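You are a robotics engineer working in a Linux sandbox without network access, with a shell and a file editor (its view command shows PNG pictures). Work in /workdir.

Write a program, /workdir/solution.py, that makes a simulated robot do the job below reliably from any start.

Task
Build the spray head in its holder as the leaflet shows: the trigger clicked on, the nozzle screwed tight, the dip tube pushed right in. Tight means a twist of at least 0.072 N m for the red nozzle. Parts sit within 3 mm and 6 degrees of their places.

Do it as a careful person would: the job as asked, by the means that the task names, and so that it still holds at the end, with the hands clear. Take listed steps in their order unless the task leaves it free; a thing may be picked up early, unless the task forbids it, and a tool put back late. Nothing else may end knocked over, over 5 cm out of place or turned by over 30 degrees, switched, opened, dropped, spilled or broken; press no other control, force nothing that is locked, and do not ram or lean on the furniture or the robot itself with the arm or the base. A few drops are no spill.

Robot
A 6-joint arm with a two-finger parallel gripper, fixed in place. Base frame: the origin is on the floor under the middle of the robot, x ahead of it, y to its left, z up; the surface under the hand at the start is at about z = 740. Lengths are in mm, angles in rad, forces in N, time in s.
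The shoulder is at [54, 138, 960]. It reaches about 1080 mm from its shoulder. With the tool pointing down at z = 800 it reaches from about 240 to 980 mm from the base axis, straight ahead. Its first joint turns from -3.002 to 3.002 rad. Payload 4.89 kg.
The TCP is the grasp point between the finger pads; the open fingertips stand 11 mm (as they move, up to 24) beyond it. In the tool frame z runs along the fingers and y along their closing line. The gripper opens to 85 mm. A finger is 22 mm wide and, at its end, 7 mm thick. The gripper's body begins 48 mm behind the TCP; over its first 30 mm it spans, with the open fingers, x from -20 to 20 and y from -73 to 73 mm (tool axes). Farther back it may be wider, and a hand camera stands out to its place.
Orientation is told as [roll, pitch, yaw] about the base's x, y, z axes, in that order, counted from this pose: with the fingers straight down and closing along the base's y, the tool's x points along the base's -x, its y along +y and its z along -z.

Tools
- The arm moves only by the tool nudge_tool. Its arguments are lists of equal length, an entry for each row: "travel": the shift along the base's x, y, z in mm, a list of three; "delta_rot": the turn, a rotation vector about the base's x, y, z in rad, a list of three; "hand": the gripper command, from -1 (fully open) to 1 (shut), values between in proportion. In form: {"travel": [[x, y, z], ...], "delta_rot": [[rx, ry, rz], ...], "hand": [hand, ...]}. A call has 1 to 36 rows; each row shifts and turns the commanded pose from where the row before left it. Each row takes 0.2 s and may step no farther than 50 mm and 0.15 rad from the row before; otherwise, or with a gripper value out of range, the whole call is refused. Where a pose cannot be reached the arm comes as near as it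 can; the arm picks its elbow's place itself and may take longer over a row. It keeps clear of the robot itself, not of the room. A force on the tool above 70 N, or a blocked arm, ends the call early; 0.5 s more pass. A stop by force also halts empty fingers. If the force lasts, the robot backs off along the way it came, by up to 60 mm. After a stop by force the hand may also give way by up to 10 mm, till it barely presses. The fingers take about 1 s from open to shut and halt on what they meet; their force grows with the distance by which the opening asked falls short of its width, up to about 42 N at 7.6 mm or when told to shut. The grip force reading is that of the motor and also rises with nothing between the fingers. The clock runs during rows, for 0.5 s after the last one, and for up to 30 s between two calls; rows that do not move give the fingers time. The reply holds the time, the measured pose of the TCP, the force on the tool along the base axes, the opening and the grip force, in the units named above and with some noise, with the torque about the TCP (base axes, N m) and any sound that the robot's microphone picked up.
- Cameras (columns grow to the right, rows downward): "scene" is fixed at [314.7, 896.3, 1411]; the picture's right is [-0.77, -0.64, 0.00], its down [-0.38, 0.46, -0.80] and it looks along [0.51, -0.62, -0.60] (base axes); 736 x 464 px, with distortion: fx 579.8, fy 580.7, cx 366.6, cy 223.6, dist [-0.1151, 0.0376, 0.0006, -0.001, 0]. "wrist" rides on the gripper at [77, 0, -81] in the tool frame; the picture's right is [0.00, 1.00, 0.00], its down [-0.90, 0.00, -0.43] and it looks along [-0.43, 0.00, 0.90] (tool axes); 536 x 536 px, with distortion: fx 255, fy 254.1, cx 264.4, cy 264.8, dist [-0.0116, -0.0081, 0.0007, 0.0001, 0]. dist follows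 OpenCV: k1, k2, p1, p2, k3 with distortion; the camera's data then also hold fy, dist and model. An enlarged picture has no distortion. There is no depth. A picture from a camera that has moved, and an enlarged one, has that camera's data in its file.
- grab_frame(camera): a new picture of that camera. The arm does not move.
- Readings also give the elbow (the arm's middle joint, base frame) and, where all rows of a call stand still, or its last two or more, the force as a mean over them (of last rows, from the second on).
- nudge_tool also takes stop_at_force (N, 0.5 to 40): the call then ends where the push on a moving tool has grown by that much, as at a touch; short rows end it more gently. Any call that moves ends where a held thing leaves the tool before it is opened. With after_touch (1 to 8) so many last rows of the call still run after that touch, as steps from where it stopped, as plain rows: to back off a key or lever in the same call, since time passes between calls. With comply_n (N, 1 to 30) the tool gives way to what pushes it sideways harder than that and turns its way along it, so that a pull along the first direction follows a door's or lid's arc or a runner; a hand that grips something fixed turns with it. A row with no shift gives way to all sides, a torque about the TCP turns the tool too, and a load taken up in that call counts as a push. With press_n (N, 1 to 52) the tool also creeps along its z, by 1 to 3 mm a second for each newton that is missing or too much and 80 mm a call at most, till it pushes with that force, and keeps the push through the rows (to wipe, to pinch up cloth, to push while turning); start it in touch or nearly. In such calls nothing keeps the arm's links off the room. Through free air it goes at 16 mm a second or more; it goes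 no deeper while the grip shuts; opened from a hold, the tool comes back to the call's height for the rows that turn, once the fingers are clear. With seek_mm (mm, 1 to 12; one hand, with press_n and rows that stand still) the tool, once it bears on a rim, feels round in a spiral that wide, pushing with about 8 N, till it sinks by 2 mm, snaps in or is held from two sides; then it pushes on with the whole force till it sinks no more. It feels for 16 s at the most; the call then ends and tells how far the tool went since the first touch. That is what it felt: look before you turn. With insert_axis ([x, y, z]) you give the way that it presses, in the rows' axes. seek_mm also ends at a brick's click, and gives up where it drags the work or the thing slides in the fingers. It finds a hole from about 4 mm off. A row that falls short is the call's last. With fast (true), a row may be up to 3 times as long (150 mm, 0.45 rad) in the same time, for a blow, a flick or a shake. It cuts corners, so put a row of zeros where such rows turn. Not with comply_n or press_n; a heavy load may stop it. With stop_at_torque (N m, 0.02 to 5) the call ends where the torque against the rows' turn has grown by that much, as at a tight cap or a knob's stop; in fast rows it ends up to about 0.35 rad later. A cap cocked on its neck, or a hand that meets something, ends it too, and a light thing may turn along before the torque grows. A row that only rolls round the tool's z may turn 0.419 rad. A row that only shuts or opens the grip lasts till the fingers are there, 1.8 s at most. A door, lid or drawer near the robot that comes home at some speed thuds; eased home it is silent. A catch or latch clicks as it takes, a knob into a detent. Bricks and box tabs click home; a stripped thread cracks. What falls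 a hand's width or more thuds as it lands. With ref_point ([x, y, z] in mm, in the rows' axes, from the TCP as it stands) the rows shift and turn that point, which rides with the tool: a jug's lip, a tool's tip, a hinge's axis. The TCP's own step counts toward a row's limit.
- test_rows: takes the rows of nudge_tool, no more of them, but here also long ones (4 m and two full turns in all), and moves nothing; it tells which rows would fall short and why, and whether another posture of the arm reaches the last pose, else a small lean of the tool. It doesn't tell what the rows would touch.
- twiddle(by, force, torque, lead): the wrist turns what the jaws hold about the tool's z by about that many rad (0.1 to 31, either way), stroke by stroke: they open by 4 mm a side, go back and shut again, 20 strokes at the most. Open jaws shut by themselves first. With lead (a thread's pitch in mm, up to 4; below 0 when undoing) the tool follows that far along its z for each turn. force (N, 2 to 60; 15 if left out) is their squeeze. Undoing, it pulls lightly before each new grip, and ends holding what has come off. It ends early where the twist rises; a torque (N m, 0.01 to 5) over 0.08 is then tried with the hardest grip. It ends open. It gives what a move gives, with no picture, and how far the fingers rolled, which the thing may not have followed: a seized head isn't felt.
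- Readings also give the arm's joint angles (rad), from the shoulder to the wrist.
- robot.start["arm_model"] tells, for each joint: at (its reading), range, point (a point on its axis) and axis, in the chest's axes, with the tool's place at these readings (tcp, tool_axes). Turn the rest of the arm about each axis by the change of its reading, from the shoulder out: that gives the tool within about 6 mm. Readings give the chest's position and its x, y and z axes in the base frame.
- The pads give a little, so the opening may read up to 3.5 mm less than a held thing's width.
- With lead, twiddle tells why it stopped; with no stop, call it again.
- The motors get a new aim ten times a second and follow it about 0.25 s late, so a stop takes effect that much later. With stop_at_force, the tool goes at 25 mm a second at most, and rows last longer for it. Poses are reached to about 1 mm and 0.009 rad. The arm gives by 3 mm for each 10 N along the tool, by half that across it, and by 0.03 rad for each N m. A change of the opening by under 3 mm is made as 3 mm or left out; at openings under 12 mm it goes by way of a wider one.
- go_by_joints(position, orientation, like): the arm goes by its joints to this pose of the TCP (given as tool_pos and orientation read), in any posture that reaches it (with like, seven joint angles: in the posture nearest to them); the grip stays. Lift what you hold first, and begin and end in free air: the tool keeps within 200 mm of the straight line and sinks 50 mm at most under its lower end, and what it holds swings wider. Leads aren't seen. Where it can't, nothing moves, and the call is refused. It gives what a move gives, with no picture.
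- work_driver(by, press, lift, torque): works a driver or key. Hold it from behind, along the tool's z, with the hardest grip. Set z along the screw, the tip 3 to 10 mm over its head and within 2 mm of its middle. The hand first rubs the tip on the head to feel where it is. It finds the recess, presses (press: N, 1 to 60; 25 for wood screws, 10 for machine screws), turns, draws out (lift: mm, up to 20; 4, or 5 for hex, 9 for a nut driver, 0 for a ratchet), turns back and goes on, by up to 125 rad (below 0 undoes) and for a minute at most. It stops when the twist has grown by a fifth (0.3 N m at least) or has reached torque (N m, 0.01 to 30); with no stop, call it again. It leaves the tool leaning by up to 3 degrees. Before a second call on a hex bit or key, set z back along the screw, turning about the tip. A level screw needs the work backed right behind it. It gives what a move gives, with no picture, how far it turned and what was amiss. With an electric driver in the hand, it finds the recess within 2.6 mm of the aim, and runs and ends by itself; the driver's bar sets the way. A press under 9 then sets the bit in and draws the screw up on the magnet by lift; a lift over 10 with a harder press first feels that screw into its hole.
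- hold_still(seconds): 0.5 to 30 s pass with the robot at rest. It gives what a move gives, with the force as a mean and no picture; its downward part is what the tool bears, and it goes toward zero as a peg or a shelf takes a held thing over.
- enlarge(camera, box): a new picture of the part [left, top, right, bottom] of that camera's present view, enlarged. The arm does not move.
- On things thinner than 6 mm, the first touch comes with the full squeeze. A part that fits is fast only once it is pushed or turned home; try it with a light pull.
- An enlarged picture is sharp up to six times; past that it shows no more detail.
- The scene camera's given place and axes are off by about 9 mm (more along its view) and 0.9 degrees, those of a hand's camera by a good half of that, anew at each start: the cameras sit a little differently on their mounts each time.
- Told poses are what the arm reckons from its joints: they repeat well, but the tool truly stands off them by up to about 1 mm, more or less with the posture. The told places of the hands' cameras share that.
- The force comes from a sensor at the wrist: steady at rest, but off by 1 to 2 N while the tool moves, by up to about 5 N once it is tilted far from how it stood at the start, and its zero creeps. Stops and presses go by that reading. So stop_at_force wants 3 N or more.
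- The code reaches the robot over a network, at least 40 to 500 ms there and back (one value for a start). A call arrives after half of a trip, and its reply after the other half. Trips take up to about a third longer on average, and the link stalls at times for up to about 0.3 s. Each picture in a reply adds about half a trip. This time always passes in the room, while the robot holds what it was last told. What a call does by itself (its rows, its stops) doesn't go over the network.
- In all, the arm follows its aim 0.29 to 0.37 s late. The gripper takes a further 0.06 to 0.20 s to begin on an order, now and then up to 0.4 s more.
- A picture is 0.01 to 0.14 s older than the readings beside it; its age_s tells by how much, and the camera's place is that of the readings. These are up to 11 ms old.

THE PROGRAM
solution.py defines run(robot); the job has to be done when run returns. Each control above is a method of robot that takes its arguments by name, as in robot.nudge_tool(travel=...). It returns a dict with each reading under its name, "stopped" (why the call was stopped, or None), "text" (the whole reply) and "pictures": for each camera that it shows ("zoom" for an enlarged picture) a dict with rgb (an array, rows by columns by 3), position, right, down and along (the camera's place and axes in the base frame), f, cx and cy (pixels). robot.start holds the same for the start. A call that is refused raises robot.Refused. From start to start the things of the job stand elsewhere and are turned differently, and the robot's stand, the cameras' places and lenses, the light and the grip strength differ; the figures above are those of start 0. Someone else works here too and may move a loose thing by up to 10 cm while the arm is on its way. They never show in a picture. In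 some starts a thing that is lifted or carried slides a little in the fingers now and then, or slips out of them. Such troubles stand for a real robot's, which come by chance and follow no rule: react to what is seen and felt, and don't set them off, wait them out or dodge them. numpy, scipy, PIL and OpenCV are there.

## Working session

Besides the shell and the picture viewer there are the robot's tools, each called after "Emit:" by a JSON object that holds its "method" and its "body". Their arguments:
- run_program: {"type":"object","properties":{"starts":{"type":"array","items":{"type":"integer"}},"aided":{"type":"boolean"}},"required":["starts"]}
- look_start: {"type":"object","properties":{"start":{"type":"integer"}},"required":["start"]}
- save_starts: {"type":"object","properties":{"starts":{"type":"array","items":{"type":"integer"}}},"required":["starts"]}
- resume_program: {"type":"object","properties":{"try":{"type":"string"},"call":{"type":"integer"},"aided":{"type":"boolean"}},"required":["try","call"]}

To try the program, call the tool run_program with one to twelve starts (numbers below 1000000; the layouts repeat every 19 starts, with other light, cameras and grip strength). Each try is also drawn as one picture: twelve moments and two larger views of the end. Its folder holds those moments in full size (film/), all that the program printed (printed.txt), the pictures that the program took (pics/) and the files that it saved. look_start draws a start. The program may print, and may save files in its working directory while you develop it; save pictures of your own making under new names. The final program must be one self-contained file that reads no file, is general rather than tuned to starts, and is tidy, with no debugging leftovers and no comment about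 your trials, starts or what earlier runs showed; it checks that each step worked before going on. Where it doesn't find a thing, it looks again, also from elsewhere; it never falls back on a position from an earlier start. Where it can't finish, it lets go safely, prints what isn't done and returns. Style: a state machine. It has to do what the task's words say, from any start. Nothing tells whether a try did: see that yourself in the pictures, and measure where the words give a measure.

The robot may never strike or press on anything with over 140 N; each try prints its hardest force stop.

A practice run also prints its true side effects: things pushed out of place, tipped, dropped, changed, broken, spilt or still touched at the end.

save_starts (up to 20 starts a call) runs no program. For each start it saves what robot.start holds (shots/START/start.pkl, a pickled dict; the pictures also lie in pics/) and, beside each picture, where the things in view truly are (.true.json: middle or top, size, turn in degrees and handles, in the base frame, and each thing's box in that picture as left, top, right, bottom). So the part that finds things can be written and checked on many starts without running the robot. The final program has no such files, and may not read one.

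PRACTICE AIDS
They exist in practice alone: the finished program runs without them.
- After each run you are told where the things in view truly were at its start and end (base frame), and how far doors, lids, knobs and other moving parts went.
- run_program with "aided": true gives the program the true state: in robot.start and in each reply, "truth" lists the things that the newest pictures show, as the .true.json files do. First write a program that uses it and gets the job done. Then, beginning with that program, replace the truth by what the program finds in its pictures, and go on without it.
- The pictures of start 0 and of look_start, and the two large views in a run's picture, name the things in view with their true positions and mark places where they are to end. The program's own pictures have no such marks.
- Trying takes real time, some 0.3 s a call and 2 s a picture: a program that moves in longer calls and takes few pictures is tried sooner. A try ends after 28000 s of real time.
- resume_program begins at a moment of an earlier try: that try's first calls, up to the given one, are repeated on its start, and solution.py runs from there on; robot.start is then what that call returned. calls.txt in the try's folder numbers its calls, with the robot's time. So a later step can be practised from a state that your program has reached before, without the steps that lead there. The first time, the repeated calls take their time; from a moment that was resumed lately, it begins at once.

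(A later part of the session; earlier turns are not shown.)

```bash
cd /workdir; ls; wc -l src/*.py; cat src/f_job.py
```

```text
data
dev
final_v1.py
mont.py
pics
runs
shots
solution.py
src
start0
  253 src/a_geom.py
  260 src/b_fit.py
  325 src/c_world.py
  160 src/d_arm.py
  284 src/e_plan.py
  544 src/f_job.py
 1826 total


# ---------------------------------------------------------------- the job

# seat: the part's final pose on its base. Counted out along the seat's z, it stands free of the base at clear,
# has entered it at entered and is set on at loose. mouth: the piece of the base that it is lined up with.
Step = namedtuple("Step", "part base seat clear entered loose mouth")
CYLINDER_MOUTH, BARREL_MOUTH = (CYLINDER_TOP[:3, 3], 15), (BARREL_TOP[:3, 3], 14)
BODY_SEAT = shift(-77.2, 0, 25.2)
STEPS = [
    Step("body", "holder", BODY_SEAT, 10, 2, 0, None),
    Step("spring", "body", shift(24, 0, 20), 24, 21, 17.8, CYLINDER_MOUTH),
    Step("piston", "body", shift(24, 0, 33.6), 10.4, 6, 0, CYLINDER_MOUTH),
    Step("trigger", "body", shift(11.5, 0, 46.4), 25.6, 6, 1.2, BARREL_MOUTH),
    Step("pin", "body", shift(0, 0, 57.7), 14.3, 7, 0, BARREL_MOUTH),
    Step("nozzle", "body", shift(0, 0, 60), 18, 7.2, 4.7, BARREL_MOUTH),
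    Step("tube", "holder", BODY_SEAT @ COLLAR @ shift(0, 0, 8), 27, 7.5, 5, None),
]
CAMERA_SIDES = {"trigger": (-1, 0, 0), "tube": (0, 0, 1)}  # in the part's frame: from where the camera sees most
SIDESTEPS = [(0, 0), (0, -0.7), (0, 0.7), (1, 0), (-1, 0), (0, -1.4), (0, 1.4), (1.8, 0.4), (-1.8, -0.4)]
BODY_SIDESTEPS = [(0.4, 0), (1.2, 0), (-0.4, 0), (2, 0), (-1.2, 0), (0.8, 1), (0.8, -1), (-0.4, 1), (-0.4, -1)]
STANDPOINTS = [((0, 0), (70, 95), (70, -95)), ((20, 25), (120, 40), (20, -70))]  # of the camera: back, left
OPEN = 85.0
NOZZLE_TORQUE = 0.12
NOZZLE_TURN = 4 * np.pi  # the length of its thread
POOR = -2  # the merit of a hold that is only taken for want of any other
MOST_DETOURS = 14  # setbacks and changes of grip, for each part


class Job:
    """The state machine: each state is a method that returns the next one."""

    def __init__(self, robot):
        self.arm = Arm(robot)
        self.world = World(board_in_scene(robot.start["pictures"]["scene"]).pose)
        self.built = []
        self.held = None                # the part's pose in the hand's frame
        self.slack = 0                  # how far off that may be, once the part has slid
        self.hold = self.place = None   # where the part is gripped, and where it is let go
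        self.for_seat = False           # whether that place is its seat
        self.fastened = False           # whether its click, twist or push has been felt
        self.stroke = None              # the first and the last hand pose of a shove
        self.holder_known = False
        self.detours = self.surveys = 0

    def run(self):
        state = self.calibrate
        state = getattr(self, 'resumed', state)  #DBG
        while state:
            dstate(self, state)  #DBG
            try:
                state = state()
            except (Setback, self.arm.robot.Refused, ValueError, LookupError, cv2.error) as setback:
                dtrace(setback)  #DBG
                last_resorts = {self.give_up: self.set_free, self.set_free: None}
                state = last_resorts.get(state, self.after_setback(setback, self.recover))

    def after_setback(self, what, state):
        """The state to go on with, unless too much has gone wrong."""
        print(f"setback: {what}")
        dbg(f"setback: {what}")  #DBG
        self.detours += 1
        return state if self.detours <= MOST_DETOURS else self.give_up

    @property
    def step(self):
        return STEPS[len(self.built)] if len(self.built) < len(STEPS) else None

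    @property
    def seat(self):
        return self.world.poses[self.step.base] @ self.step.seat

    @property
    def from_seat(self):
        """Where the held part is, counted from its seat; z runs out of the seat."""
        middle = SHAPES[self.step.part].middle
        return apply(inv(self.seat) @ self.arm.pose @ self.held, middle) - middle

    @property
    def fastening(self):
        """The state that makes the part fast, or None if it only lies in its seat."""
        return {"trigger": self.click_trigger, "nozzle": self.screw_nozzle, "tube": self.push_tube}.get(self.step.part)

    @property
    def loose_things(self):
        return [name for name in KINDS if name not in self.built and (self.held is None or name != self.step.part)]

    @property
    def gripping(self):
        return self.held is not None and self.arm.width > 1.2

    @property
    def width_as_planned(self):
        return -3.8 < self.arm.width - self.hold.grasp.width < 2

    def over_seat(self, out, dx=0.0, dy=0.0):
        """The hand pose that holds the part this far out from its seat."""
        return self.seat @ shift(dx, dy, out) @ self.place.pose @ inv(self.held)

    # ---- moving and looking

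    def boxes(self, opened):
        """The room that the hand takes up to an opening, or else with the part that it holds."""
        if self.held is None:
            return hand_boxes(self.arm.width, max(opened, self.arm.width))
        corners = apply(self.held, SHAPES[self.step.part].corners)
        corners[:, 1] = abs(corners[:, 1])
        part = np.c_[corners.min(0) * (1, 0, 1) - self.slack * np.array((1, 0, 1)), corners.max(0) + self.slack]
        return np.r_[hand_boxes(self.arm.width, self.arm.width), [part.ravel()]]

    def travel(self, goal):
        if self.held is not None and not self.gripping:
            raise Setback("the part has left the fingers")
        self.arm.move(*Space(self.world).route(self.arm.aim, goal, self.boxes(0)))

    def look_at(self, point, radius, height, back=0, left=0):
        self.travel(Space(self.world).viewpoint(point, height, back, left, self.boxes(OPEN)))
        if self.held is None and self.arm.width < OPEN - 3:
            self.arm.set_grip(OPEN)
        return self.arm.look(point, radius)

    def shot(self, view, name, focus=None):
        """A picture and a thing's shape, with the other things marked as standing in the way."""
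        world, view = self.world, copy(view)
        point = world.middle(name) if name in world.poses else self.arm.pose[:3, 3]
        near = [other for other in KINDS if other in world.poses and norm(world.middle(other) - point) < 150]
        view.focus = focus
        view.blockers = view.blockers + [(SHAPES[other], world.poses[other]) for other in near if other != name]
        if self.held is not None and name != self.step.part:
            view.blockers.append((SHAPES[self.step.part], view.hand @ self.held))
        return view, SHAPES[name]

    def study(self, name):
        """Looks at a thing from three sides, and updates its pose and those of its close neighbours."""
        world, shape, point = self.world, SHAPES[name], self.world.middle(name)
        pose, standpoints = world.poses[name], STANDPOINTS[self.detours // 2 % 2]
        for first in standpoints:
            wides = [self.look_at(point, shape.radius + 100, 250, *first)]
            world.put(name, pose)
            world.recheck(wides[0], name)
            if name in world.poses:
                break
        else:
            world.dismiss(name, point)
            raise Setback(f"the {name} is not where it was")
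        neighbours = [other for other in self.loose_things if other in world.poses and other not in (name, "holder")]
        for other in neighbours:
            if wides[0].sees(apply(world.poses[other], SHAPES[other].corners)).mean() > 0.6:
                world.recheck(wides[0], other)
        point, radius = world.middle(name), shape.radius + 8
        close = [other for other in neighbours
                 if other in world.poses and name != "holder" and world.distance(name, other) < 40]
        views = [self.arm.look(point, radius)]
        for back, left in [standpoint for standpoint in standpoints if standpoint != first]:
            views.append(self.look_at(point, radius, 220, back, left))
            wides += [self.arm.look(point, shape.radius + 80)] if close else []
        shots = [self.shot(view, name) for view in views]
        fit = world.examine(name, [view for view, _ in shots], point)
        dbg('study', name, close, fit.support, pp(fit.pose), 'middle', apply(fit.pose, shape.middle), tr(name))  #DBG
        dov(name, [self.shot(view, name)[0] for view in views], [(shape, fit.pose)])  #DBG
        if fit.support < 0.5 or world.presence(shots, name, fit.pose) < 0.15:
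            world.dismiss(name, point)
            raise Setback(f"what looked like the {name} is something else")
        world.put(name, fit.pose)
        for other in close:
            fit = world.settle(other, wides, world.poses[other])
            if fit.support - world.unlikeliness(other, fit.pose) > 0.6:
                world.put(other, fit.pose)

    def confirm(self, view, name, focus=None):
        """Corrects a thing's place on its level from one close picture; it must not have moved far."""
        pose = self.world.poses[name]
        if focus and len(self.shot(view, name, focus)[0].edges(SHAPES[name], pose, 450)[0]) < 40:
            focus = None
        turns = focus is None and not (KINDS[name].is_round and abs(pose[2, 2]) > 0.7)
        fit = locate([self.shot(view, name, focus)], pose, (2, 2, 0, 0, 0, 0.02 * turns))
        dbg('confirm', name, focus is not None, round(fit.support, 2), (fit.pose - pose)[:3, 3], rotvec(fit.pose @ inv(pose))[2])  #DBG
        dov('confirm' + name, [self.shot(view, name, focus)[0]], [(SHAPES[name], fit.pose)])  #DBG
        if fit.support < 0.45:
            raise Setback(f"the {name} has moved")
        self.world.put(name, fit.pose)

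    def check_in_hand(self):
        """Measures how the part sits between the pads: as it was gripped, or slid and tipped."""
        name, shape = self.step.part, SHAPES[self.step.part]
        views = [self.arm.look(apply(self.arm.pose @ self.held, middle), radius + 12)
                 for middle, radius in shape.ends or [(shape.middle, shape.radius)]]
        shots = [(self.shot(view, name)[0].in_frame(view.hand), shape) for view in views]
        firm = best_fit(method(shots, self.held, (2, 0.3, 0, 0.01, 0, 0.004)) for method in (refine, locate))
        slid = locate(shots, firm.pose, (1, 0.3, 5, 0.01, 0.15, 0.004))
        for fit in (firm, slid):  #DBG
            dbg('in hand', name, round(fit.support, 2), apply(fit.pose, shape.middle) - apply(self.held, shape.middle), rotvec(fit.pose @ inv(self.held)))  #DBG
        fit = slid if slid.support > firm.support + 1.5 / shape.radius else firm  # a small part's depth is unsure
        dov('hand' + name, [s[0] for s in shots], [(shape, fit.pose)])  #DBG
        if fit.support < 0.45 or not self.width_as_planned:
            self.slack = 10 + shape.radius * (1 / 3 if self.width_as_planned else 0.8)
            raise Setback(f"the {name} is not held as planned")
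        self.held = fit.pose

    def line_up(self, wanted, measure):
        """Brings the hand to the pose that wanted() gives, which each call of measure() makes more exact."""
        for _ in range(3):
            before = wanted()
            measure()
            dbg('line up', (wanted() - before)[:3, 3], rotvec(wanted() @ inv(before)))  #DBG
            self.arm.move(wanted())
            if norm((wanted() - before)[:3, 3]) < 1.2:
                break

    def let_go(self, pose):
        """Opens the fingers round a part that now rests at this pose, and draws them clear of it."""
        name, arm = self.step.part, self.arm
        arm.set_grip(self.place.opening)
        self.held, self.slack = None, 0
        self.world.put(name, pose)
        if arm.feel(-arm.aim[:3, 2] * Space(self.world).standoff(arm.aim, self.place.opening), 4) > 2:
            raise Setback(f"the fingers caught on the {name}")

    def draw_out(self):
        """Takes the held part off its seat, if it is on it, along the way in."""
        step, arm = self.step, self.arm
        if step.base in self.world.poses and norm(self.from_seat[:2]) < 6 and -10 < self.from_seat[2] < step.clear + 2:
            if step.part == "nozzle" and self.from_seat[2] < step.entered:
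                arm.screw(-1.3 * NOZZLE_TURN, 3 * NOZZLE_TORQUE)
                arm.move(raised(arm.aim, max(step.loose - self.from_seat[2], 0)))
                arm.set_grip(0)
            if arm.feel(self.seat[:3, 2] * max(step.clear + 3 - self.from_seat[2], 1), 2) > 2:
                raise Setback(f"the {step.part} is stuck")

    def retreat(self):
        """Lifts the hand clear of everything, with the part if it still has it."""
        arm = self.arm
        if self.gripping:
            self.draw_out()
        elif self.held is not None:
            name, point = self.step.part, apply(arm.pose @ self.held, SHAPES[self.step.part].middle)
            self.world.put(name, self.world.standing(name, KINDS[name].stances[0], point))
            self.held, self.slack = None, 0
        elif arm.pose[2, 3] < BOARD_Z + 120:
            arm.feel(-arm.aim[:3, 2] * 25, 4)
        rise = np.clip(BOARD_Z + 160 - arm.pose[2, 3], 2, 15 if self.slack else 80)
        too_far = max(posture(raised(arm.aim, rise)).stretch - 805, 0)
        arm.feel(UP * rise + too_far * unit((SHOULDER - arm.aim[:3, 3]) * (1, 1, 0)), 4)

    def resting_place(self):
        """The best place to put the held part down: where it was taken from, if the hand is still over that."""
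        name, space = self.step.part, Space(self.world)
        if self.slack and norm((self.arm.pose @ self.held - self.hold.pose)[:2, 3]) < 8:
            return self.hold
        for stance in KINDS[name].stances:
            places = [place for pose in space.resting_poses(name, stance, self.arm.pose[:3, 3])
                      for place in space.releases(name, pose, self.hold.grasp)]
            if places:
                return max(places, key=lambda place: place.merit)
        raise Setback(f"there is no place to put the {name} down")

    def seat_places(self, space, grasps):
        """The holds at the seat that these grasps allow. Their poses are counted from the seat."""
        name, lifted = self.step.part, raised(self.seat @ shift(0, 0, self.step.loose), 1.5)
        poses = [pose for pose in likenesses(name, lifted) if pose[:3, 2] @ lifted[:3, 2] > 0.9]
        places = space.holds(poses, [grasp for grasp in grasps if grasp.fits], 1.0)
        places = [place for place in places if place.grasp.hand[:3, 0] @ CAMERA_SIDES.get(name, 0 * UP) >= 0] or places
        return [place._replace(pose=inv(lifted) @ place.pose) for place in places]

    # ---- states

    def calibrate(self):
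        """Finds where the camera truly sits on the hand, from pictures of the pads."""
        shots = []
        for width in (70, 30):
            self.arm.set_grip(width)
            view = self.arm.look(apply(self.arm.pose, (5, 0, 5)), width / 2 + 22)
            view = view.in_frame(view.hand)
            view.blockers = []
            shots.append((view, pads(self.arm.width)))
        rough = search(shots, np.eye(4), (14, 12, 16, 0, 0, 0), 4)
        fit = refine(shots, rough, (10, 10, 10, 0.03, 0.03, 0.03), (9, 7, 5, 3, 2.5, 2.5))
        dbg('calibration', fit.support)  #DBG
        if fit.support < 0.7:
            raise Setback("the pads do not show clearly")
        self.arm.mount = inv(fit.pose) @ self.arm.mount
        return self.survey

    def survey(self):
        """Looks over the whole workplace for the things that are missing, each time from other places."""
        world = self.world
        radius = 150 + 20 * min(self.surveys, 2)
        height, back, left = [(320, 30, 0), (300, 90, 60), (340, 0, -60)][self.surveys % 3]
        self.surveys += 1
        tiles = [(-100, -240), (-100, 0), (-100, 240), (90, 240), (90, 0), (90, -240)]
        views = [self.look_at(apply(world.poses["board"], (x, y, 0)), radius, height, back, left) for x, y in tiles]
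        world.learn_fixtures(views)
        world.scan(views, [name for name in self.loose_things if name not in world.poses])
        dbg('survey', {n: world.middle(n).round() for n in world.poses})  #DBG
        for name in ("holder", self.step.part):
            if name in self.loose_things and name not in world.poses:
                raise Setback(f"the {name} is not to be seen")
        return self.find

    def find(self):
        if not self.step:
            return self.finish
        for name in ["holder"] * (not self.holder_known) + [self.step.part] * (self.held is None):
            if name not in self.world.poses:
                return self.survey
            self.study(name)
            self.holder_known = True
        return self.plan if self.held is None else self.replan

    def plan(self):
        """Chooses a grasp with which the part can be built in, or else a place where it can be gripped anew."""
        name = self.step.part
        space, poses = Space(self.world, name), likenesses(name, self.world.poses[name])
        places = self.seat_places(space, GRASPS[name])
        pairs = [(hold, place) for place in places for hold in space.holds(poses, [place.grasp]) if hold.merit > POOR]
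        self.for_seat = bool(pairs)
        if not pairs:
            holds = [hold for hold in space.holds(poses, GRASPS[name]) if hold.merit > POOR]
            self.stroke = space.shove(name) if not holds and self.detours < MOST_DETOURS / 2 else None
            if self.stroke:
                return self.shove
            holds = holds or space.holds(poses, GRASPS[name], 0.2)
            pairs = space.regrasps(name, holds, [place.grasp for place in places])
        if not pairs:
            self.world.dismiss(name, self.world.middle(name))
            raise Setback(f"there is no room to grip the {name}")
        self.hold, self.place = max(pairs, key=lambda pair: pair[0].merit + pair[1].merit)
        dbg('plan', self.for_seat, [g is self.hold.grasp for g in GRASPS[name]].index(True), self.hold.merit, self.hold.opening, pp(self.hold.pose @ self.hold.grasp.hand), self.place.merit, pp(self.place.pose @ self.place.grasp.hand))  #DBG
        return self.pick

    def replan(self):
        """With the part in the hand after a setback: tries its seat once more, or else puts it down."""
        places = self.seat_places(Space(self.world), [self.hold.grasp]) if self.for_seat and not self.slack else []
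        self.for_seat = False
        self.place = places[0] if places else self.resting_place()
        return self.carry if places else self.put_down

    def shove(self):
        """Pushes a part that lies too close to something else out into the open."""
        name, arm, (first, last) = self.step.part, self.arm, self.stroke
        standoff = Space(self.world).standoff(first, 0)
        dbg('shove', pp(first), pp(last))  #DBG
        self.detours += 1
        self.world.snags.append(first)
        arm.set_grip(0)
        self.travel(backed(first, standoff))
        if arm.feel(first[:3, 2] * standoff, 3) > 1.5:
            raise Setback(f"the fingers met something on the way down to the {name}")
        arm.follow(between(arm.aim, last, 2.5), stop_at_force=12)
        self.world.put(name, shift(*0.5 * (last - first)[:3, 3]) @ self.world.poses[name])
        arm.feel(-first[:3, 2] * (standoff + 10), 4)
        return self.find

    def pick(self):
        name, arm, world, hold = self.step.part, self.arm, self.world, self.hold
        world.put(name, hold.pose)
        space, hand, wide = Space(world), hold.pose @ hold.grasp.hand, hold.opening + 10
        lift = max(1.4 - space.over_ground(hand, hand_boxes(hold.grasp.width, hold.opening)), 0)
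        standoff = space.standoff(hand, wide)

        def ready():
            return backed(raised(world.poses[name] @ hold.grasp.hand, lift), standoff)

        arm.set_grip(wide)
        self.travel(ready())
        self.line_up(ready, lambda: self.confirm(arm.look(world.middle(name), SHAPES[name].radius + 8), name))
        arm.set_grip(hold.opening)
        short = arm.feel(hand[:3, 2] * standoff, 3)
        if short > 2.5:
            world.snags.append(hand)
            raise Setback(f"the fingers met something on the way down to the {name}")
        arm.set_grip(0)
        dbg('gripped', arm.width, 'of', hold.grasp.width, 'short', short, 'standoff', standoff, arm.force, arm.reading['ft_torque'])  #DBG
        if not self.width_as_planned:
            world.snags.append(hand)
            arm.set_grip(hold.opening)
            raise Setback(f"the {name} is not between the fingers")
        self.held, self.fastened = inv(backed(ready(), short - standoff)) @ world.poses[name], False
        world.forget(name)
        self.draw_out()
        if arm.feel(UP * 25, 5) > 2:
            raise Setback(f"the {name} is caught on something")
        return self.carry if self.for_seat else self.put_down

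    def put_down(self):
        """Rests the part on the board, to be gripped anew."""
        arm, hand = self.arm, self.place.pose @ inv(self.held)
        self.detours += 1
        if self.place is not self.hold:
            self.travel(raised(hand, 12 + SHAPES[self.step.part].radius / 4 + self.slack))
        if not arm.feel(-UP * max((arm.aim - hand)[2, 3] - 7, 1), 3):
            arm.feel(-UP * (20 + self.slack), 1)
        dbg('put down', (arm.pose @ self.held - self.place.pose)[:3, 3])  #DBG
        self.let_go(self.place.pose)
        return self.find if self.detours <= MOST_DETOURS else self.give_up

    def carry(self):
        """Brings the part over its seat and lines it up there."""
        step, arm = self.step, self.arm
        lift, radius = {"body": (5, 45), "trigger": (5, 45), "tube": (40, 130)}.get(step.part, (5, 30))

        def ready():
            return raised(self.over_seat(step.clear + 3), lift)

        def measure():
            self.check_in_hand()
            self.confirm(arm.look(apply(self.seat, (0, 0, step.clear)), radius), step.base, step.mouth)

        self.check_in_hand()
        self.travel(raised(ready(), 25))
        if arm.feel(-UP * 25, 3) > 1.5:
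            raise Setback(f"the {step.part} met something above its seat")
        self.line_up(ready, measure)
        return self.lay_tube if step.part == "tube" else self.insert

    def lay_tube(self):
        """Lowers the tube into the guide's slot. Where it lands on the funnel, it is tried a little to the side."""
        arm, holder, out = self.arm, self.world.poses["holder"], 19  # the tip is under the trigger by then
        if arm.feel(-UP * 28, 3) > 1.5:
            raise Setback("the tube met something above the guide")
        for aside in (0, 0.8, -0.8, 1.6, -1.6, 2.4, -2.4):
            self.world.put("holder", holder @ shift(0, aside, 0))
            arm.move(raised(self.over_seat(out), 12))
            short = arm.feel(-UP * 12)
            dbg('lay', aside, short, arm.force)  #DBG
            if short < 1.2:
                return self.insert
            arm.move(raised(self.over_seat(out), 12))
        raise Setback("the tube does not go into the guide")

    def insert(self):
        """Eases the part in. Where it lands on a rim, it is lifted off and tried a little to the side."""
        step, arm, way = self.step, self.arm, -self.seat[:3, 2]
        out, arm.clicks = self.from_seat[2], 0
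        for dx, dy in BODY_SIDESTEPS if step.part == "body" else SIDESTEPS:
            arm.move(self.over_seat(out, dx, dy))
            arm.feel(way * (out - step.loose + 2.5 * (step.part != "spring")), 1)
            dbg('insert', dx, dy, 0, 'out', self.from_seat[2], arm.force)  #DBG
            if not self.gripping:
                raise Setback("the part has left the fingers")
            if self.from_seat[2] < step.entered:
                return self.fastening or self.release
            out = step.clear + 3
            arm.move(self.over_seat(out, dx, dy), step=4)
            self.check_in_hand()
        raise Setback(f"the {step.part} does not go in")

    def click_trigger(self):
        if not self.arm.clicks:
            self.arm.press(-self.seat[:3, 2], 32, 5)
        self.fastened = self.arm.clicks > 0
        return self.release

    def screw_nozzle(self):
        """Screws the nozzle tight. A twist that comes much too early means that it is cocked."""
        self.fastened = self.arm.screw(2 * NOZZLE_TURN, NOZZLE_TORQUE) > NOZZLE_TURN / 2
        return self.release

    def push_tube(self):
        """Pushes the tube to the bottom of its socket, with less force than would slide the holder."""
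        self.fastened = self.arm.press(-self.seat[:3, 2], 7, 10)
        return self.release

    def release(self):
        self.let_go(self.seat)
        return self.inspect

    def inspect(self):
        """Makes sure by pictures that the part sits in its place. If it sits badly, it is fitted anew."""
        step, world = self.step, self.world
        name, shape = step.part, SHAPES[step.part]
        world.put(name, self.seat)
        for standpoints in STANDPOINTS:
            views = [self.look_at(world.middle(name), shape.radius + 12, 230, back, left) for back, left in standpoints]
            base = locate([self.shot(view, step.base) for view in views], world.poses[step.base], (2, 2, 0, 0, 0, 0.02))
            dbg('base', base.support, (base.pose - world.poses[step.base])[:3, 3], rotvec(base.pose @ inv(world.poses[step.base]))[2])  #DBG
            if base.support > 0.5:
                world.put(step.base, base.pose)
            shots, home = [self.shot(view, name) for view in views], self.seat
            fit = locate(shots, home, (2.5, 2.5, 2.5, 0.03, 0.03, 0.03), 20)
            offset = inv(home) @ fit.pose
            across, along = np.split(apply(offset, shape.middle) - shape.middle, [2])
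            dbg('AFTER', name, fit.support, world.presence(shots, name, fit.pose), across, along, np.arccos(offset[2, 2]), self.fastened, tr(name), tr('body'))  #DBG
            dov('after' + name, [s[0] for s in shots], [(shape, fit.pose)])  #DBG
            if ((self.fastened or not self.fastening) and world.presence(shots, name, fit.pose) > 0.42
                    and norm(across) < 3 and -4.5 < along[0] < 2.2 + home[2, 2] and offset[2, 2] > np.cos(0.1)):
                world.mount(name, step.base, fit.pose)
                self.built.append(name)
                self.detours = 0
                return self.find
        fits = [locate(shots, home @ shift(0, 0, out), (4, 4, 4, 0.2, 0.2, 0.1)) for out in (3, 8, 13)]
        fit = max([fit] + fits, key=lambda fit: world.presence(shots, name, fit.pose))
        if world.presence(shots, name, fit.pose) > 0.42:
            world.put(name, fit.pose)
            return self.after_setback(f"the {name} is not home", self.plan)
        world.put(name, world.standing(name, KINDS[name].stances[0], world.middle(name)))
        self.holder_known = False
        return self.after_setback(f"the {name} is not in its place", self.find)

    def finish(self):
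        """A last look at the whole head."""
        views = [self.look_at(self.world.middle("body"), 70, 260, 70, left) for left in (95, -95)]
        amiss = []
        for name in ("body", "trigger", "nozzle"):
            shots = [self.shot(view, name) for view in views]
            fit = locate(shots, self.world.poses[name], (2, 2, 1, 0, 0, 0.02))
            dbg('FINAL', name, fit.support, self.world.presence(shots, name, fit.pose), tr(name))  #DBG
            if self.world.presence(shots, name, fit.pose) < 0.42:
                amiss.append(name)
        dbg('FINAL', tr('holder'), tr('tube'))  #DBG
        print("not done, out of place: " + ", ".join(amiss) if amiss else "done: the spray head is built")

    def recover(self):
        """Gets the hand into free air.

        A part that has slid in the fingers is put down first. One that was lost over its seat may have fallen into it.
        """
        step = self.step
        over_seat = self.held is not None and step.base in self.world.poses and norm(self.from_seat[:2]) < 15
        if self.gripping:
            self.holder_known = False
            if not self.slack:
                self.check_in_hand()
        self.retreat()
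        if self.slack:
            return self.replan
        if over_seat and self.held is None:
            return self.inspect
        return self.find if self.surveys else self.calibrate

    def give_up(self):
        print("not done: " + (", ".join(step.part for step in STEPS[len(self.built):]) or "the last check"))
        self.retreat()
        if self.held is not None:
            self.place = self.resting_place()
            self.put_down()
            self.retreat()

    def set_free(self):
        """The last resort: lowers what the hand holds until it rests, lets go and moves clear."""
        if self.gripping:
            self.arm.feel(-UP * (self.arm.pose[2, 3] - TABLE_Z), 3)
            self.arm.set_grip(self.hold.opening)
        self.arm.feel(UP * 80, 4)
```

```bash
cd /workdir; cat src/d_arm.py; cat dev/ed.py; cat dev/final.py
```

```text
# ---------------------------------------------------------------- the arm

SHOULDER = np.array([60.0, 0.0, 960.0])
NOZZLE_PITCH = 2.0


def hand_command(width):
    return float(np.clip(1 - width / 42.6, -1, 1))


Posture = namedtuple("Posture", "base stretch roll sideways joints")


def posture(hand):
    """Base angle, shoulder-to-wrist distance, wrist roll, sideways lean and wrist joint places for a hand pose."""
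    axis = hand[:3, 2]
    wrist = hand[:3, 3] - 242.2 * axis
    base = heading(wrist - SHOULDER) - np.arcsin(134 / max(norm((wrist - SHOULDER)[:2]), 135))
    side = np.array([-np.sin(base), np.cos(base), 0])
    knuckle = unit(np.cross(side, axis))
    level = np.cross(axis, knuckle)
    roll = np.arctan2(np.cross(level, hand[:3, 1]) @ axis, level @ hand[:3, 1])
    joints = wrist + np.cumsum([0 * side, 99.7 * knuckle, -67 * side, -67 * side], 0)
    return Posture(base, norm(joints[-1] - SHOULDER), roll, axis @ side, joints)


def reachable(hand):
    arm = posture(hand)
    return 300 < arm.stretch < 809 and abs(arm.roll) < 2.95 and abs(arm.sideways) < 0.8 and hand[2, 2] < -0.6


def split(hand):
    """A hand's orientation as a swing of its axis from straight down and a yaw inside the wrist's range."""
    axis = hand[:3, 2]
    swing = np.cross(-UP, axis)
    swing *= angle_between(-UP, axis) / max(norm(swing), 1e-9)
    base, _, roll, *_ = posture(hand)
    yaw = heading(-(turn(*-swing) @ hand)[:3, 0])
    return np.r_[hand[:3, 3], swing, base - roll + wrap(yaw - base + roll)]


def between(start, goal, step, turn_step=0.13):
    """Poses from start (left out) to goal, along a straight line."""
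    a, b = split(start), split(goal)
    n = int(np.ceil(max(norm(b[:3] - a[:3]) / step, (norm(b[3:6] - a[3:6]) + abs(b[6] - a[6])) / turn_step, 1)))
    return [shift(*s[:3]) @ turn(*s[3:6]) @ hand_at((0, 0, 0), s[6]) for s in np.linspace(a, b, n + 1)[1:]]


class Arm:
    """Moves in absolute poses, the grip, and the wrist camera."""

    def __init__(self, robot):
        self.robot = robot
        self.reading = robot.start
        self.aim = self.pose
        self.command = hand_command(self.width)
        self.mount = CAMERA_ON_HAND
        self.clicks = 0
        picture = robot.start["pictures"]["wrist"]
        self.lens = picture["f"], np.array([picture["cx"], picture["cy"]]), np.array(picture["rgb"].shape[1::-1])

    @property
    def pose(self):
        T = shift(*self.reading["tool_pos"])
        T[:3, :3] = Rotation.from_euler("xyz", self.reading["orientation"]).as_matrix()
        return T @ hand_at((0, 0, 0))

    @property
    def width(self):
        return self.reading["width"]

    @property
    def force(self):
        return np.array(self.reading["wrist_force"])

    def follow(self, poses, **options):
        """Runs through the poses, one a row. Returns why the arm stopped early, or None."""
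        poses = [shift(*(pose[:3, 3].round(1) - pose[:3, 3])) @ pose for pose in poses]  # rows count in 0.1 mm
        for first in range(0, len(poses), 36):
            part = [self.aim] + poses[first:first + 36]
            self.reading = self.robot.nudge_tool(
                travel=[(b - a)[:3, 3].tolist() for a, b in zip(part, part[1:])],
                delta_rot=[rotvec(b @ inv(a)).tolist() for a, b in zip(part, part[1:])],
                hand=[self.command] * (len(part) - 1), **options)
            self.clicks += any(sound in str(self.reading.get("heard")) for sound in ("snap", "click"))
            if self.reading["stopped"]:
                self.aim = self.pose
                if "left the tool" in self.reading["stopped"]:
                    raise Setback("the part has left the fingers")
                return self.reading["stopped"]
            self.aim = part[-1]
        return None

    def move(self, *goals, step=40.0):
        """Moves through free air, and makes sure that the hand got there."""
        poses = [self.aim]
        for goal in goals:
            upright = norm((goal - poses[-1])[:2, 3]) < 2
            poses += between(poses[-1], goal, min(step, 15) if upright else step) + [goal]
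        stopped = self.follow(poses[1:])
        if stopped or norm((self.pose - goals[-1])[:3, 3]) > 4:
            self.aim = self.pose
            raise Setback(f"a move fell short ({stopped})")
        self.aim = shift(*(0.25 * (self.pose - self.aim)[:3, 3]).round(1)) @ self.aim  # keeps track of any drift

    def give_way(self, way):
        """Takes away the push along a direction."""
        self.follow([shift(*way * ((self.pose - self.aim)[:3, 3] @ way)) @ self.aim])

    def feel(self, offset, step=1.5):
        """Shifts the hand slowly, as far as the offset or a touch. Returns how far short a touch has left it.

        The force reading is only steady at rest, so a stop counts once a small further push meets resistance.
        """
        start, goal, way, free = self.aim, shift(*offset) @ self.aim, unit(offset), self.force
        for _ in range(5):
            stopped = self.follow(between(self.aim, goal, step) + [goal], stop_at_force=6)
            if stopped:
                self.aim = shift(*(way * ((self.pose - start)[:3, 3] @ way)).round(1)) @ start
                self.follow([shift(*1.3 * way) @ self.aim])
            if (free - self.force) @ way > 2 or norm(free - self.force) > 5:
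                self.give_way(way)
                break
            if not stopped or (goal - self.aim)[:3, 3] @ way < 0.3:
                return 0.0
        return max((goal - self.pose)[:3, 3] @ way, 0.0)

    def press(self, way, force, travel):
        """Pushes on in small steps until a click, or up to this force or travel. Returns whether it met the force."""
        start, free, clicks, push = self.pose, self.force, self.clicks, 0.0
        while self.clicks == clicks and push < force and (self.pose - start)[:3, 3] @ way < travel:
            if self.follow([shift(*way * (0.8 - 0.8 * way[2])) @ self.aim] * 2):
                break
            push = (free - self.force) @ way
            dbg('press', (self.pose - start)[:3, 3], push, self.force, self.reading['ft_torque'], self.width)  #DBG
        self.give_way(way)
        return push >= force

    def screw(self, angle, torque):
        """Turns what is held (back, if angle < 0). Returns after what turn the twist reached the torque, or else 0."""
        lead = NOZZLE_PITCH if angle > 0 else 0  # undoing with a lead pulls, and the head lies loose in its holder
        self.reading = self.robot.twiddle(by=angle, force=15, torque=torque, lead=lead)
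        dbg('twiddled', {k: self.reading.get(k) for k in ('stopped', 'heard', 'fingers rolled', 'strokes', 'width')})  #DBG
        self.aim, self.command = self.pose, hand_command(self.width)
        return self.reading["fingers rolled"] if "torque asked" in str(self.reading["stopped"]) else 0

    def set_grip(self, width):
        self.command = hand_command(width)
        self.follow([self.aim])

    def look(self, point, radius):
        """An enlarged picture of a ball round a point."""
        q = apply(inv(self.pose @ self.mount), point)
        f, centre, size = self.lens
        half = np.clip(f * radius * norm(q) / q[2] ** 2, size.min() / 12, size.min() / 2)
        middle = np.clip(f * q[:2] / q[2] + centre, half, size - half)
        box = [int(round(edge)) for edge in (*(middle - half), *(middle + half))]
        return View(self.robot.enlarge(camera="wrist", box=box)["pictures"]["zoom"], self.mount, self.width)
def sub(f,a,b,n=1):
    f={'a':'src/a_geom.py','b':'src/b_fit.py','c':'src/c_world.py','d':'src/d_arm.py','e':'src/e_plan.py','f':'src/f_job.py'}.get(f,f)
    s=open(f).read(); assert s.count(a)>=1,(f,a)
    assert n!=1 or s.count(a)==1,('ambiguous',f,a)
    open(f,'w').write(s.replace(a,b))
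#!/usr/bin/env python3
"""builds the clean solution.py"""
import glob,ast,re
src=''.join(l for f in sorted(glob.glob('/workdir/src/*.py')) for l in open(f) if '#DBG' not in l)
src+='\n\ndef run(robot):\n    Job(robot).run()\n'
open('/workdir/solution.py','w').write(src); tree=ast.parse(src)
for n,l in enumerate(src.splitlines(),1):
    if len(l)>120: print('long',n,len(l),l.strip()[:70])
for node in ast.walk(tree):
    names=[node.name] if isinstance(node,(ast.FunctionDef,ast.ClassDef)) else [node.id] if isinstance(node,ast.Name) and isinstance(node.ctx,ast.Store) else [node.attr] if isinstance(node,ast.Attribute) and isinstance(node.ctx,ast.Store) else [a.asname or a.name for a in node.names] if isinstance(node,(ast.Import,ast.ImportFrom)) else []
    for name in names:
        if len(re.findall(r'\b'+re.escape(name)+r'\b',src))<2 and name not in('_','__init__'): print('unused',name)
for fn in ast.walk(tree):
    if isinstance(fn,ast.FunctionDef):
        st={n.id for n in ast.walk(fn) if isinstance(n,ast.Name) and isinstance(n.ctx,ast.Store)}|{a.arg for a in fn.args.args}
        ld={n.id for n in ast.walk(fn) if isinstance(n,ast.Name) and isinstance(n.ctx,ast.Load)}
        if st-ld-{'_','self'}: print('unused local',fn.name,st-ld)
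print(len(src.splitlines()),'lines', re.findall(r'dbg|dov|tr\(|truth|pp\(',src))
```

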